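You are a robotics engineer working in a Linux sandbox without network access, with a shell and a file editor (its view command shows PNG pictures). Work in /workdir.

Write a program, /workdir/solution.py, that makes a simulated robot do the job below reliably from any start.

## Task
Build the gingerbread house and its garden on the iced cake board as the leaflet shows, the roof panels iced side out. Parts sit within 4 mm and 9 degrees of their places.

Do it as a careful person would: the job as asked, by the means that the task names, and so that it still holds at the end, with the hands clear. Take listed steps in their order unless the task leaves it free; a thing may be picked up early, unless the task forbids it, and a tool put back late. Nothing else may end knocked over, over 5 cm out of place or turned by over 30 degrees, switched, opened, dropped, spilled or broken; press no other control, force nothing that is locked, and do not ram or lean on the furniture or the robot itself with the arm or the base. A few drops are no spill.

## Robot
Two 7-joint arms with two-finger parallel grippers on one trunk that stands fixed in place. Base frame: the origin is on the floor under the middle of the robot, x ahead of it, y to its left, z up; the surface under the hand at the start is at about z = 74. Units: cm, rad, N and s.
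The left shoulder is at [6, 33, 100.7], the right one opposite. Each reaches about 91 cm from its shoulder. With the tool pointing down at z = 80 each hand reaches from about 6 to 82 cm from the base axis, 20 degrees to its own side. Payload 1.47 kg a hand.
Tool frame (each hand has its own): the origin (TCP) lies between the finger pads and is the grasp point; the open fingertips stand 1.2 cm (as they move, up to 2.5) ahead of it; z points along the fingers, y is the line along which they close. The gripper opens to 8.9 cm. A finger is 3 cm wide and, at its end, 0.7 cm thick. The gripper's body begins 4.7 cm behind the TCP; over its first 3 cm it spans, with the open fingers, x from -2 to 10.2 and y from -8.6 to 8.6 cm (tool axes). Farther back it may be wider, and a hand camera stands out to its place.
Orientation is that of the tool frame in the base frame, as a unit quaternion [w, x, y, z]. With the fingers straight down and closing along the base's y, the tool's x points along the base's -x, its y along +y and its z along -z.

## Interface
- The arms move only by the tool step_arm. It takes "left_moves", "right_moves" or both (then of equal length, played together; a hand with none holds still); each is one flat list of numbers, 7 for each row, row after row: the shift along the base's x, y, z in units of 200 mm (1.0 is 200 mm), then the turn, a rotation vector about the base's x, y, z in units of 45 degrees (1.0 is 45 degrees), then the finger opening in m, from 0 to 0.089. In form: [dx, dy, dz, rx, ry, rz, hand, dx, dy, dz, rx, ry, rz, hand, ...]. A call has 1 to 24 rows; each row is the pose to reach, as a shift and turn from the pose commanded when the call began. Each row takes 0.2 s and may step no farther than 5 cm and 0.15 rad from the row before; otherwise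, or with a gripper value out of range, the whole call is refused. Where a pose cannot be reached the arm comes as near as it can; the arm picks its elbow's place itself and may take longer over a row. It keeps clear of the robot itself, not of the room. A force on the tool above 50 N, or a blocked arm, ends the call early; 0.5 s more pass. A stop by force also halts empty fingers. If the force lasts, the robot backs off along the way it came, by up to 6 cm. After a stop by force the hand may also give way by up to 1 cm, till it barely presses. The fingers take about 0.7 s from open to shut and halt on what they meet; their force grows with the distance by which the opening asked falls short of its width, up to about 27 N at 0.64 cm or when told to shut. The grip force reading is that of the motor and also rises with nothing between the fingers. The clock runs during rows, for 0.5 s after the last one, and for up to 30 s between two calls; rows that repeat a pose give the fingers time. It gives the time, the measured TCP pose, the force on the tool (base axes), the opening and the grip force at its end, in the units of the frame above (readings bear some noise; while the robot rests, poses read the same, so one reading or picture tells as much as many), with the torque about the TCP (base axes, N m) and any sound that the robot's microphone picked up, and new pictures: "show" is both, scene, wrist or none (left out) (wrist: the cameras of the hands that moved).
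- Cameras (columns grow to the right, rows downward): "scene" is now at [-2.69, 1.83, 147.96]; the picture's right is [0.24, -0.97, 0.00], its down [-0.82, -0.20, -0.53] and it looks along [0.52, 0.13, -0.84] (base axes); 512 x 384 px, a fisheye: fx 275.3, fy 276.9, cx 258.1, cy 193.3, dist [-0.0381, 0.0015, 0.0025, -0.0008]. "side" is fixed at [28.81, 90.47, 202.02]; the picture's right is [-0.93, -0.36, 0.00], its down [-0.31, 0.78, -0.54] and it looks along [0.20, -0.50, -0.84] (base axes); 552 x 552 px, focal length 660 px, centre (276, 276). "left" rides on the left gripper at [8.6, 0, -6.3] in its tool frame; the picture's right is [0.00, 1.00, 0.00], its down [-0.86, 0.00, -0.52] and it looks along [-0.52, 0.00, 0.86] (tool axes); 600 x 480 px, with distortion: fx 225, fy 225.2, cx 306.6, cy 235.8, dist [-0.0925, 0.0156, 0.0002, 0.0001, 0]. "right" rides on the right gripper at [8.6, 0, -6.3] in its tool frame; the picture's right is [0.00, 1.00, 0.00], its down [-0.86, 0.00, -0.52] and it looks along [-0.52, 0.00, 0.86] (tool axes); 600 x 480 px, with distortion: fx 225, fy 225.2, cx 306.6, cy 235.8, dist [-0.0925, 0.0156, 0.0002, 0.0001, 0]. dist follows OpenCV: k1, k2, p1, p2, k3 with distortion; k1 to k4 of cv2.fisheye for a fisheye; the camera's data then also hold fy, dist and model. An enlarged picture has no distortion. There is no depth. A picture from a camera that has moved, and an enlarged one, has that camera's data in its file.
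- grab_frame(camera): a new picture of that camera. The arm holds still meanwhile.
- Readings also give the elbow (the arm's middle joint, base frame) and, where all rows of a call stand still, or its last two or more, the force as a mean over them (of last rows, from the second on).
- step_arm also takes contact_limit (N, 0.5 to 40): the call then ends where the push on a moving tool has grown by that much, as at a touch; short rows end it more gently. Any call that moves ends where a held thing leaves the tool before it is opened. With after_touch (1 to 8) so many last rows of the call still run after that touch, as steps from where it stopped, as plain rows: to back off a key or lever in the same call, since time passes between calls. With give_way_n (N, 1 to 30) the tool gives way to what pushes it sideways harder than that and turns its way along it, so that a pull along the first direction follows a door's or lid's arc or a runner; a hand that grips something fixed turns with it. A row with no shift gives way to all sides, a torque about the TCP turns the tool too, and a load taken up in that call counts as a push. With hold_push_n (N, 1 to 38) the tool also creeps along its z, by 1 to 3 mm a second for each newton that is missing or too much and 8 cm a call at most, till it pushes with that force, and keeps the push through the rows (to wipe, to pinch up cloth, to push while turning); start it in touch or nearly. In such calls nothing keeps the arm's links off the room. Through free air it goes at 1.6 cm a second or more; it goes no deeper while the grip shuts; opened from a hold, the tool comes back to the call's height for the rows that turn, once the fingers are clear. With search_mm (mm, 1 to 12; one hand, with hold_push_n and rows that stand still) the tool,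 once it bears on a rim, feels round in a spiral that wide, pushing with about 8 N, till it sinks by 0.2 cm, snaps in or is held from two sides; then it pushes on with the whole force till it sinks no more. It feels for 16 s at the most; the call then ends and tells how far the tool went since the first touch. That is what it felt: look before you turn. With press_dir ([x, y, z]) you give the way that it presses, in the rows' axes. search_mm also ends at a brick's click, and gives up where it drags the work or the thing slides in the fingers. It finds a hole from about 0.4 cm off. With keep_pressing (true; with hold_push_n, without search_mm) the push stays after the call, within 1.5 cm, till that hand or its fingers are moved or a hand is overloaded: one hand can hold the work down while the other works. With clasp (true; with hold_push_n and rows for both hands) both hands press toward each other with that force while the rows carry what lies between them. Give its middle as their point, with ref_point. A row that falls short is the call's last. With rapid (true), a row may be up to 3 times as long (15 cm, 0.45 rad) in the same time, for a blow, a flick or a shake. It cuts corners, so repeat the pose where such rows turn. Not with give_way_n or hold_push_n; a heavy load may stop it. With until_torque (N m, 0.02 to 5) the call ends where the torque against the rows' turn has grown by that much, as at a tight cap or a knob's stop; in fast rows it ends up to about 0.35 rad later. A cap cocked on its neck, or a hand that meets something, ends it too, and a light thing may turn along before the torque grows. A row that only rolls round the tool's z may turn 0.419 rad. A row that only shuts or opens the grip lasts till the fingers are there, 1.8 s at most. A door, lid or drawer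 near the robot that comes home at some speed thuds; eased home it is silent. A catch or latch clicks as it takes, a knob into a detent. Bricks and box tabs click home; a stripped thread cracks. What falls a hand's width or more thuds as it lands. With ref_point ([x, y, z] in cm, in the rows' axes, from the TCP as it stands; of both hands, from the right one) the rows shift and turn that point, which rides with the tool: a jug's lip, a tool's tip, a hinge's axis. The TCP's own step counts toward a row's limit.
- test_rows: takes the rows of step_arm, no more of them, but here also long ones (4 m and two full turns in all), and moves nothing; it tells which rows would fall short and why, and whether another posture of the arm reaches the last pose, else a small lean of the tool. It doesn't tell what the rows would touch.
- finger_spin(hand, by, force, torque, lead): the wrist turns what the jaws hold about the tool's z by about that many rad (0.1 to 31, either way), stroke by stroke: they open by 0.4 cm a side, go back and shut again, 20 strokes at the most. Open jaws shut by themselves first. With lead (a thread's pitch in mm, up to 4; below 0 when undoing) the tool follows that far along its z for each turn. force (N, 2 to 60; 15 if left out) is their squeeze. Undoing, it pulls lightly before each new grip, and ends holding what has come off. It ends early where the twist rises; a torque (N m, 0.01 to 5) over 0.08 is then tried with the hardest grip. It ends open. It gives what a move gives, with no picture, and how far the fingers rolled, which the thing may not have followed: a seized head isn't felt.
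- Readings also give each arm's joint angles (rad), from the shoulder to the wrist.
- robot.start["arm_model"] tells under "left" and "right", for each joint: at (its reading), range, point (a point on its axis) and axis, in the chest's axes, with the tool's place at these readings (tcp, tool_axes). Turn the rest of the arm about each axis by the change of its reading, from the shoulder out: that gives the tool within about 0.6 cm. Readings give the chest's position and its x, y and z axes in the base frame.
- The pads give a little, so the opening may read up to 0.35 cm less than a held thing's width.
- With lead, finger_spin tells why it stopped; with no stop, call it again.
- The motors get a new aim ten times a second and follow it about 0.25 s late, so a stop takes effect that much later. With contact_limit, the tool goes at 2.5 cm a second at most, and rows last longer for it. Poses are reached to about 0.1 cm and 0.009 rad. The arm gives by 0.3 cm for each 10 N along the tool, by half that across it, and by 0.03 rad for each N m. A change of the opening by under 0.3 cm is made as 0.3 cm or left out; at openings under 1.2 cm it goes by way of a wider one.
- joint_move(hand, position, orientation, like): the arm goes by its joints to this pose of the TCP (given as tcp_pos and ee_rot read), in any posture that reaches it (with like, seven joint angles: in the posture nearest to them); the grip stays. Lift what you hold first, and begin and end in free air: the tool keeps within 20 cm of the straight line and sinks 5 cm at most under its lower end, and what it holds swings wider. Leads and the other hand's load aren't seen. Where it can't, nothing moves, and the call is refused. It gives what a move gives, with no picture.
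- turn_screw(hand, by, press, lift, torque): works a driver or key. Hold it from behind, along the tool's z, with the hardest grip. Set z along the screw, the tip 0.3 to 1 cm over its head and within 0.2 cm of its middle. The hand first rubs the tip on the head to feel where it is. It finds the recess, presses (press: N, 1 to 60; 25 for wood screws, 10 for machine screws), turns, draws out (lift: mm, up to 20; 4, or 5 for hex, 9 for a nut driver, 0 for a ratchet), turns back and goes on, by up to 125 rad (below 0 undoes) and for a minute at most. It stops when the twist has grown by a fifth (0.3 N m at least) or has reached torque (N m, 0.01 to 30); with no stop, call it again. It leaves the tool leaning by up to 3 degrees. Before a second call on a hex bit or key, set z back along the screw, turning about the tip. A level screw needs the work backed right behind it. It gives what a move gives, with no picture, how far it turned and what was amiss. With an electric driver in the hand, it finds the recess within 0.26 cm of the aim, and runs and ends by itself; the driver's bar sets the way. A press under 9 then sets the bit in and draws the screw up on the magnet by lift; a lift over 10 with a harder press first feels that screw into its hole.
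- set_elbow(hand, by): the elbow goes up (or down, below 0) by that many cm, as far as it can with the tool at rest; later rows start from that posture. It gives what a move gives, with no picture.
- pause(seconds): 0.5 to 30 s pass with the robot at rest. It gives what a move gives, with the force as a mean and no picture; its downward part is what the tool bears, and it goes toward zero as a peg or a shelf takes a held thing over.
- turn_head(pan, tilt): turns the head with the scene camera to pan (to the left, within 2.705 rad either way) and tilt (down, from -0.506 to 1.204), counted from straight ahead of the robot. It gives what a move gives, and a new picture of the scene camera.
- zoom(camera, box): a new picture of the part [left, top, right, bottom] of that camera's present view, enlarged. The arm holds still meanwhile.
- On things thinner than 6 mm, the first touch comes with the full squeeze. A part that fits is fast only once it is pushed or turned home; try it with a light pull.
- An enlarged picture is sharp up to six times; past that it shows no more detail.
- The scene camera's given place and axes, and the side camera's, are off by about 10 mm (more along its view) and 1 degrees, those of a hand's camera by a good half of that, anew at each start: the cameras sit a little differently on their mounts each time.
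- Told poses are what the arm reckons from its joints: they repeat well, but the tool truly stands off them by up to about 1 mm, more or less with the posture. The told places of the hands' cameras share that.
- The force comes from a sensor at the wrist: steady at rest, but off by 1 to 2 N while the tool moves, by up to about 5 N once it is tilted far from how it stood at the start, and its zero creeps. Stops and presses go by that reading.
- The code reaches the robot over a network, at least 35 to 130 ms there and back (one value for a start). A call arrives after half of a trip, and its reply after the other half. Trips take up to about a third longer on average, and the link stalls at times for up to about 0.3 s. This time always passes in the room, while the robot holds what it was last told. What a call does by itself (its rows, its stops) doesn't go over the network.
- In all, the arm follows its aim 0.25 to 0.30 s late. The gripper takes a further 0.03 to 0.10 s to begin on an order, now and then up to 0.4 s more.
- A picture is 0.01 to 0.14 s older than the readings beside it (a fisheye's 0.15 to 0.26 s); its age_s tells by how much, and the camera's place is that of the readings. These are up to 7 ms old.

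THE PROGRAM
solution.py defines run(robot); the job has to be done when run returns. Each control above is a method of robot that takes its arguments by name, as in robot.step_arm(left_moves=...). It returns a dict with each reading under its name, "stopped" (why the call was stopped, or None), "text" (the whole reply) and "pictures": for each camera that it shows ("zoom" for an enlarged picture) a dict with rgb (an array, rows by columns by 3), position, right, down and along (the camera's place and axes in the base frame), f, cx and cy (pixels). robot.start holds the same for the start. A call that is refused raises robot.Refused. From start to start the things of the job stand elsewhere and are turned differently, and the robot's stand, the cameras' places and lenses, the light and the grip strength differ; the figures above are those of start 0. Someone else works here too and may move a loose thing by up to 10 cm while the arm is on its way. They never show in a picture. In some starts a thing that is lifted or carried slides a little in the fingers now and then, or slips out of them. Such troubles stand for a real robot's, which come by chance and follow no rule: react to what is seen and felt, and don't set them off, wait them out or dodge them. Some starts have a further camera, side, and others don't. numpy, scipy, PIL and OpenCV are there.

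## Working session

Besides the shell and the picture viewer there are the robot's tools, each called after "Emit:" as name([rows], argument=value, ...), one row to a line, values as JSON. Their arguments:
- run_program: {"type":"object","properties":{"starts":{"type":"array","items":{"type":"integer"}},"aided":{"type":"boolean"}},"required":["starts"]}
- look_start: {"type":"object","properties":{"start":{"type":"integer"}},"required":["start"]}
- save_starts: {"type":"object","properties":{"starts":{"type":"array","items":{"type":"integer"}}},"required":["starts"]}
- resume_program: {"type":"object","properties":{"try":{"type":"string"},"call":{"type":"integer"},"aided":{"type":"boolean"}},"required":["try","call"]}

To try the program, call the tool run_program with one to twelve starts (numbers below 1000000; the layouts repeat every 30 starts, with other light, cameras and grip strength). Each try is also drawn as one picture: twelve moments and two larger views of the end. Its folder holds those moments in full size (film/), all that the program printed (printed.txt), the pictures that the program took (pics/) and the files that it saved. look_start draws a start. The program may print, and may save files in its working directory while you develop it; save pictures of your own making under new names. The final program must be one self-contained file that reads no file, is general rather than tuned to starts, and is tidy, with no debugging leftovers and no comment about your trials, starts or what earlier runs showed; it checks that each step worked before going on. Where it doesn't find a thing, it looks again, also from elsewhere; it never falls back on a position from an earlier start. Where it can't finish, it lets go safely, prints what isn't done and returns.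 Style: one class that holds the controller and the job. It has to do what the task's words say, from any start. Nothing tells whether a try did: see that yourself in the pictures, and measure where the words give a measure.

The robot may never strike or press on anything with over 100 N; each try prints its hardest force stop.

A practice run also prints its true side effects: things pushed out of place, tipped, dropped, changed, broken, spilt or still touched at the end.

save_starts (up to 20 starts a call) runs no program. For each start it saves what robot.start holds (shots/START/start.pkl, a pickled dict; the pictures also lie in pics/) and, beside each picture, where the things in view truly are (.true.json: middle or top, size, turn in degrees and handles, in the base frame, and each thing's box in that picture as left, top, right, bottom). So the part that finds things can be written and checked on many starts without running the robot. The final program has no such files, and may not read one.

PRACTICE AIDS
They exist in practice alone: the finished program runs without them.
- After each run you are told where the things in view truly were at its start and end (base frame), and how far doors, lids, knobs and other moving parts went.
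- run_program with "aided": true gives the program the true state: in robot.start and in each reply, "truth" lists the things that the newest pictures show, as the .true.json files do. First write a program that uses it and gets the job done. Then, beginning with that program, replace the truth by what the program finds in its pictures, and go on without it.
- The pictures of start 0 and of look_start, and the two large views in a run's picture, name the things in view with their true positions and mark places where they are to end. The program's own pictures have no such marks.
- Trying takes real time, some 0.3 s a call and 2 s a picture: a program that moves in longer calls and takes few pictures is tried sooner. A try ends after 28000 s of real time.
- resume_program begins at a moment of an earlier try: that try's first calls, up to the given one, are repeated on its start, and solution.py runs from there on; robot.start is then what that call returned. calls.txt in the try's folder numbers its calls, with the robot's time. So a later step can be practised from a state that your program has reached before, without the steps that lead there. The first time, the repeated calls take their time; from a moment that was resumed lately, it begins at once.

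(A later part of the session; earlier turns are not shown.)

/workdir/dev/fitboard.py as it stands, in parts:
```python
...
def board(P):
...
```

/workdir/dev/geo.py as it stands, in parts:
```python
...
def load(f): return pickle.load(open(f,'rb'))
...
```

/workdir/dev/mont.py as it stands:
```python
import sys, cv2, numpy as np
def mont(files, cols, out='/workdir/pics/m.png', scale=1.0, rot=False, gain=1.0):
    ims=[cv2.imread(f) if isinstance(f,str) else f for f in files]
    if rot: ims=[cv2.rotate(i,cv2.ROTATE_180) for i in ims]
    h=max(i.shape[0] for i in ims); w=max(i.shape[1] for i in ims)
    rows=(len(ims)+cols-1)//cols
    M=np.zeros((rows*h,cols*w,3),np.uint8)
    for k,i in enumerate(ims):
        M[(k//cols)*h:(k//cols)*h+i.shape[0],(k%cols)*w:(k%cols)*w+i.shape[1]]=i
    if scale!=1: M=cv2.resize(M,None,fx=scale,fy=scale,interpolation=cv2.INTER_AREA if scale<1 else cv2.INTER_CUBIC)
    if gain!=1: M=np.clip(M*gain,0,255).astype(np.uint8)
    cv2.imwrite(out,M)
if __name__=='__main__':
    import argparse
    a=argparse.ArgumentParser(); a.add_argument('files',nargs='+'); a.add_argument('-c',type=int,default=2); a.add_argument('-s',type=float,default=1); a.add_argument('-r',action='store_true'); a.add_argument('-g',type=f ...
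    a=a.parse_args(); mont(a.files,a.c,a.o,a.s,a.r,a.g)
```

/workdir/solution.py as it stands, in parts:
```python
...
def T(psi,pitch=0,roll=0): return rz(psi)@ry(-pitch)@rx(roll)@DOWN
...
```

View /workdir/pics/m.png

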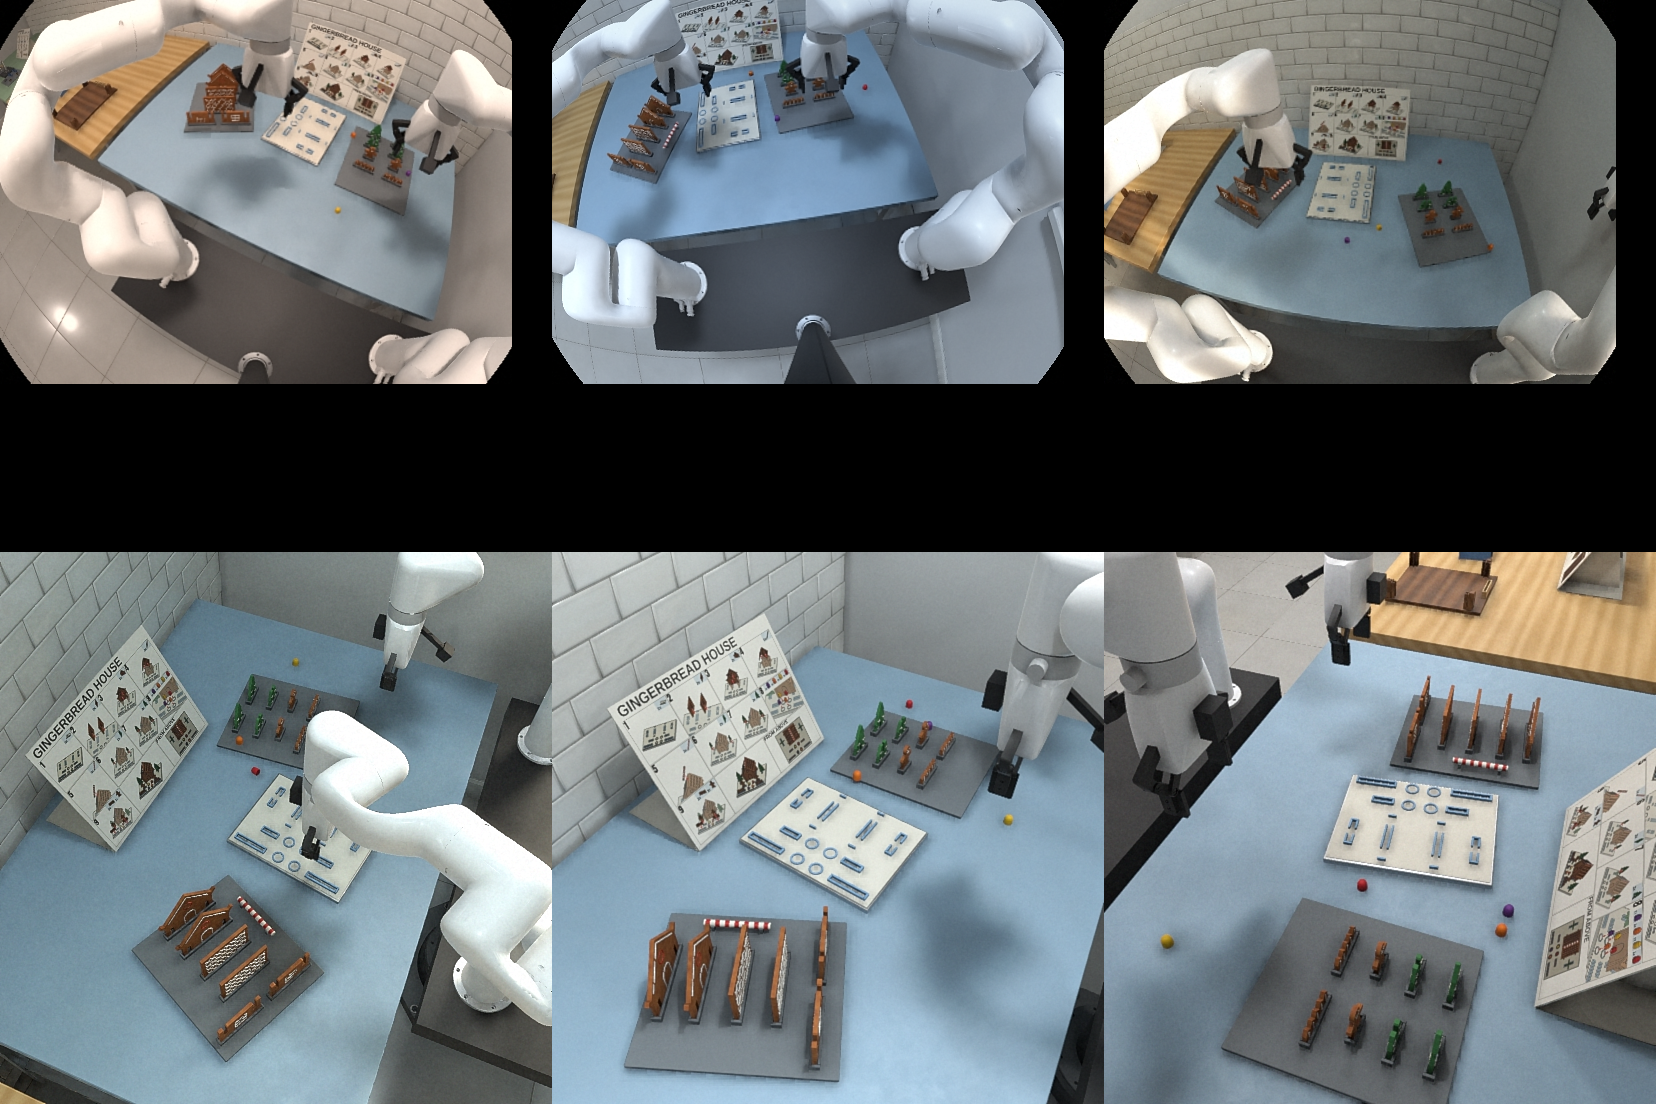

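```bash
cd /workdir/dev; cat > t1.py <<'E'
import pickle,numpy as np,cv2
from mont import mont
from scipy.spatial.transform import Rotation
def fish(p,P):
    c=(P-p['position'])@np.array([p['right'],p['down'],p['along']]).T
    r=np.hypot(c[...,0],c[...,1]); th=np.arctan2(r,c[...,2]); k=p['dist']
    d=th*(1+k[0]*th**2+k[1]*th**4+k[2]*th**6+k[3]*th**8)/np.maximum(r,1e-9)
    return np.stack([p['f']*c[...,0]*d+p['cx'],p['fy']*c[...,1]*d+p['cy']],-1)
ims=[]
for s,z in ((7,0),(7,74),(0,0),(0,74),(8,0),(8,74)):
    d=pickle.load(open(f'../shots/{s}/start.pkl','rb')); p=d['pictures']['scene']
    S=3.4; X,Y=np.meshgrid(np.arange(110,-50,-1/S),np.arange(0,-120,-1/S),indexing='ij')
    uv=fish(p,np.stack([X,Y,0*X+z],-1)).astype(np.float32)
    im=cv2.remap(p['rgb'][:,:,::-1].copy(),uv[...,0],uv[...,1],cv2.INTER_CUBIC)
    for y in range(-120,1,20): cv2.putText(im,f'|{y}',(int((0-y)*S)-1,400),0,.35,(0,0,255),1)
    ims.append(im)
mont(ims[:4],4)
for f in ('../runs/004_start0/gar0.pkl','../runs/004_start0/bz0.pkl'):
    p=pickle.load(open(f,'rb')); print({k:v for k,v in p.items() if k not in('rgb','state')})
E
python t1.py; grep -n zoom ../runs/004_start0/calls.txt | cut -c1-150 | sed -n '1p;2p;22,30p'
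```

```text
{'position': array([ 47.56, -15.06,  94.05]), 'right': array([0.0038, 1.    , 0.0061]), 'down': array([ 0.4495, -0.0072,  0.8933]), 'along': array([ 8.933e-01, -6.000e-04, -4.495e-01]), 'f': 972.8, 'cx': 112.9, 'cy': 407.1, 'age_s': 0.033}
{'position': array([ 44.92,  14.7 , 104.02]), 'right': array([ 5.7e-03,  1.0e+00, -4.0e-04]), 'down': array([ 0.9767, -0.0054,  0.2148]), 'along': array([ 0.2148, -0.0016, -0.9767]), 'f': 425.2, 'cx': 301.3, 'cy': 240.1, 'age_s': 0.034}
3:3 2.1 s zoom
4:4 2.2 s zoom
34:34 17.7 s zoom
37:37 19.7 s zoom
38:38 19.8 s zoom
42:42 26.5 s zoom
43:43 26.6 s zoom
```

View /workdir/pics/m.png

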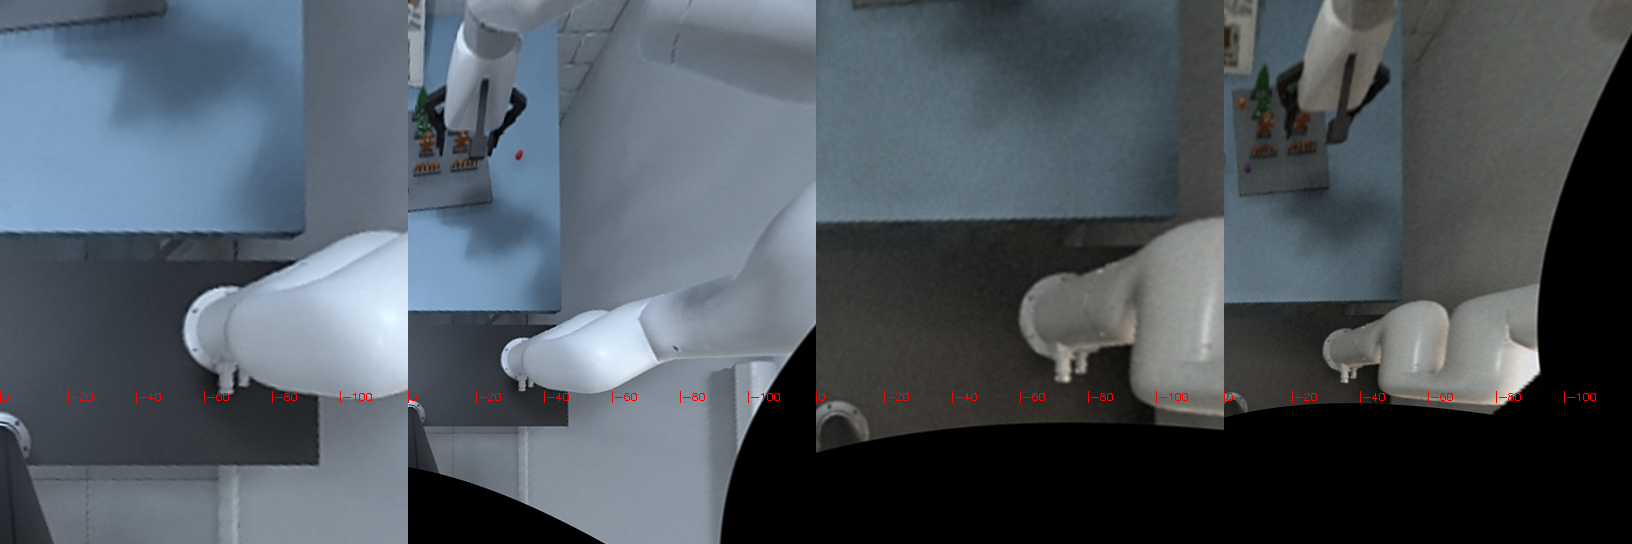

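```bash
mkdir -p /workdir/src; cd /workdir/src; cat > a_geometry.py <<'E'
"""Builds the gingerbread house and its garden on the iced cake board.

Lengths are in cm and angles in degrees. A pose is a 4 x 4 matrix. A panel's own frame has its
origin in the middle of its lower edge, x along that edge, y through the panel and z up.
"""
import itertools
from types import SimpleNamespace as Record

import cv2
import numpy as np
from numpy.linalg import inv, norm
from scipy.ndimage import map_coordinates
from scipy.spatial.transform import Rotation


# ---------------------------------------------------------------- geometry

def frame(x=0.0, y=0.0, z=0.0, yaw=0.0, pitch=0.0, roll=0.0):
    pose = np.eye(4)
    pose[:3, :3] = Rotation.from_euler("ZYX", [yaw, pitch, roll], degrees=True).as_matrix()
    pose[:3, 3] = x, y, z
    return pose


def nudge(six):
    """The pose of a shift and a rotation vector."""
    pose = np.eye(4)
    pose[:3, :3] = Rotation.from_rotvec(six[3:], degrees=True).as_matrix()
    pose[:3, 3] = six[:3]
    return pose


def six_of(pose):
    return np.r_[pose[:3, 3], Rotation.from_matrix(pose[:3, :3]).as_rotvec(degrees=True)]


def apply(pose, points):
    return np.asarray(points, float) @ pose[:3, :3].T + pose[:3, 3]


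def shifted(pose, shift):
    moved = pose.copy()
    moved[:3, 3] += shift
    return moved


def raised(pose, height):
    return shifted(pose, (0, 0, height))


def unit(vector):
    return np.asarray(vector, float) / max(norm(vector), 1e-9)


def heading(vector):
    return np.degrees(np.arctan2(vector[1], vector[0]))


def angle_between(a, b):
    return np.degrees(np.arctan2(norm(np.cross(a, b)), np.dot(a, b)))


def wrap(angle):
    return (angle + 180) % 360 - 180


def hand_pose(x, y, z, turn=0.0, lean=0.0, roll=0.0):
    """Fingers down. Turn 0 has the camera towards -x; a lean below 0 lifts the camera."""
    return frame(x, y, z, turn, -lean, roll) @ np.diag([-1.0, 1.0, -1.0, 1.0])


def prism(outline, depth, pose=np.eye(4)):
    """An outline in x and z, drawn out along y."""
    flat = np.array(outline, float)
    if np.sum(flat[:, 0] * np.roll(flat[:, 1], -1) - flat[:, 1] * np.roll(flat[:, 0], -1)) < 0:
        flat = flat[::-1]
    n = len(flat)
    verts = np.vstack([np.insert(flat, 1, y, axis=1) for y in (-depth / 2, depth / 2)])
    faces = [list(range(n)), list(range(2 * n - 1, n - 1, -1))]
    faces += [[(i + 1) % n, i, i + n, (i + 1) % n + n] for i in range(n)]
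    return apply(pose, verts), faces


def lathe(profile, pose=np.eye(4), n=16, hollow=False):
    """A profile of (radius, z), turned about z."""
    turn = np.arange(n) * 2 * np.pi / n
    verts = np.array([(r * np.cos(a), r * np.sin(a), z) for r, z in profile for a in turn])
    m = len(profile)
    faces = [[k * n + i, k * n + (i + 1) % n, (k + 1) % m * n + (i + 1) % n, (k + 1) % m * n + i]
             for k in range(m if hollow else m - 1) for i in range(n)]
    if not hollow:
        faces += [list(range(n - 1, -1, -1)), list(range((m - 1) * n, m * n))]
    return apply(pose, verts), faces


def mesh(*solids):
    verts, faces = np.zeros((0, 3)), []
    for points, loops in solids:
        faces += [np.array(loop) + len(verts) for loop in loops]
        verts = np.vstack([verts, points])
    normals = np.array([unit(np.cross(verts[f], verts[np.roll(f, -1)]).sum(0)) for f in faces])
    owner = {(a, b): k for k, f in enumerate(faces) for a, b in zip(f, np.roll(f, -1))}
    edges = np.array([(a, b, k, owner[b, a]) for (a, b), k in owner.items()])
    return Record(verts=verts, faces=faces, normals=normals, edges=edges,
                  anchors=verts[[f[0] for f in faces]])


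def grid(*axes):
    return np.stack(np.meshgrid(*axes, indexing="ij"), -1).reshape(-1, len(axes)).astype(float)

E
cat > /workdir/dev/p8.py <<'E'
import pickle
SIDE = {"left": 1, "right": -1}
def wrist_of(hand, pose):
    shoulder = np.array([6, 33 * SIDE[hand], 100.7])
    axis = pose[:3, 2]
    flange = pose[:3, 3] - 24.7 * axis
    forearm = flange - shoulder - (0, 10 * SIDE[hand], 15)
    out = unit(forearm - (forearm @ axis) * axis)
    twist = np.degrees(np.arctan2(np.cross(out, pose[:3, 0]) @ axis, out @ pose[:3, 0]))
    return Record(centre=flange - 7.6 * out, twist=twist, stretch=norm(flange - 7.6 * out - shoulder), bend=angle_between(forearm, axis))
class B:
    def __init__(s, robot):
        s.robot=robot; s.state=robot.start; s.gap={h:8.9 for h in SIDE}
    def tool(s,h):
        q=s.state[h+'_ee_rot']; T=np.eye(4); T[:3,:3]=Rotation.from_quat([*q[1:],q[0]]).as_matrix(); T[:3,3]=s.state[h+'_tcp_pos']; return T
    def glide(s,h,goal):
        start=s.tool(h)
        swing=np.cross(start[:3,2],goal[:3,2]); swing=unit(swing)*angle_between(start[:3,2],goal[:3,2])
        rest=inv(nudge(np.r_[0,0,0,swing])@start)@goal
        wanted=wrist_of(h,goal).twist+SIDE[h]*np.degrees(s.state[h+'_joint angles'][6])
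        spin=wanted+wrap(heading(rest[:3,0])-wanted)
        shift=goal[:3,3]-start[:3,3]
        n=int(np.ceil(1.5*max(norm(shift)/4.8,np.hypot(norm(swing),spin)/8)))+1
        t=np.arange(1,n+1)/n; t=t*t*(3-2*t)
        poses=[]
        for k in t:
            P=nudge(np.r_[0,0,0,k*swing])@start@frame(yaw=k*spin); P[:3,3]=start[:3,3]+k*shift; poses.append(P)
        base=start
        while poses:
            m=min(24,len(poses))
            while m>1 and np.abs(sum(norm(six_of(a@inv(b))[3:]) for a,b in zip(poses[:m],[base]+poses[:m-1])))>170: m-=1
            rows=[[*((P[:3,3]-base[:3,3])/20),*(six_of(P@inv(base))[3:]/45),s.gap[h]/100] for P in poses[:m]]
            s.state=s.robot.step_arm(**{h+'_moves':[float(v) for r in rows for v in r]})
            if s.state['stopped']: print('STOP',s.state['stopped']); break
            base=poses[m-1]; poses=poses[m:]
        w=wrist_of(h,goal)
        print(h,np.round(six_of(inv(goal)@s.tool(h)),2),s.state[h+'_joint angles'],s.state[h+'_elbow'],'tw',round(w.twist),round(-SIDE[h]*np.degrees(s.state[h+'_joint angles'][6])),'st',round(w.stretch,1),round(w.bend))
    def zoom(s,cam,box,name):
        p=s.robot.zoom(camera=cam,box=box)['pictures']['zoom']; q=dict(p); q['state']={k:v for k,v in s.state.items() if k not in('pictures','text','arm_model')}
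        cv2.imwrite(name+'.png',p['rgb'][:,:,::-1]); pickle.dump(q,open(name+'.pkl','wb'))
def run(robot):
    b=B(robot)
    b.glide('left',hand_pose(42,30,105,15,15)); b.zoom('left',[0,0,600,480],'sA')
    b.glide('right',hand_pose(42,-22,105,-15,15)); b.zoom('right',[0,0,600,480],'sB')
    b.glide('right',hand_pose(66,-22,102,-180,-25)); b.zoom('right',[0,0,600,480],'sC')
    b.glide('right',hand_pose(40,-38,104,-90))
    b.glide('left',hand_pose(66,15,102,180,-25)); b.zoom('left',[0,0,600,480],'sD')
    b.glide('left',hand_pose(38,50,104,90))
    b.state=robot.turn_head(pan=0.1,tilt=0.88)
    b.zoom('scene',[100,35,416,351],'sH')
E
cat a_geometry.py ../dev/p8.py > ../solution.py
```

```text
(no output)
```

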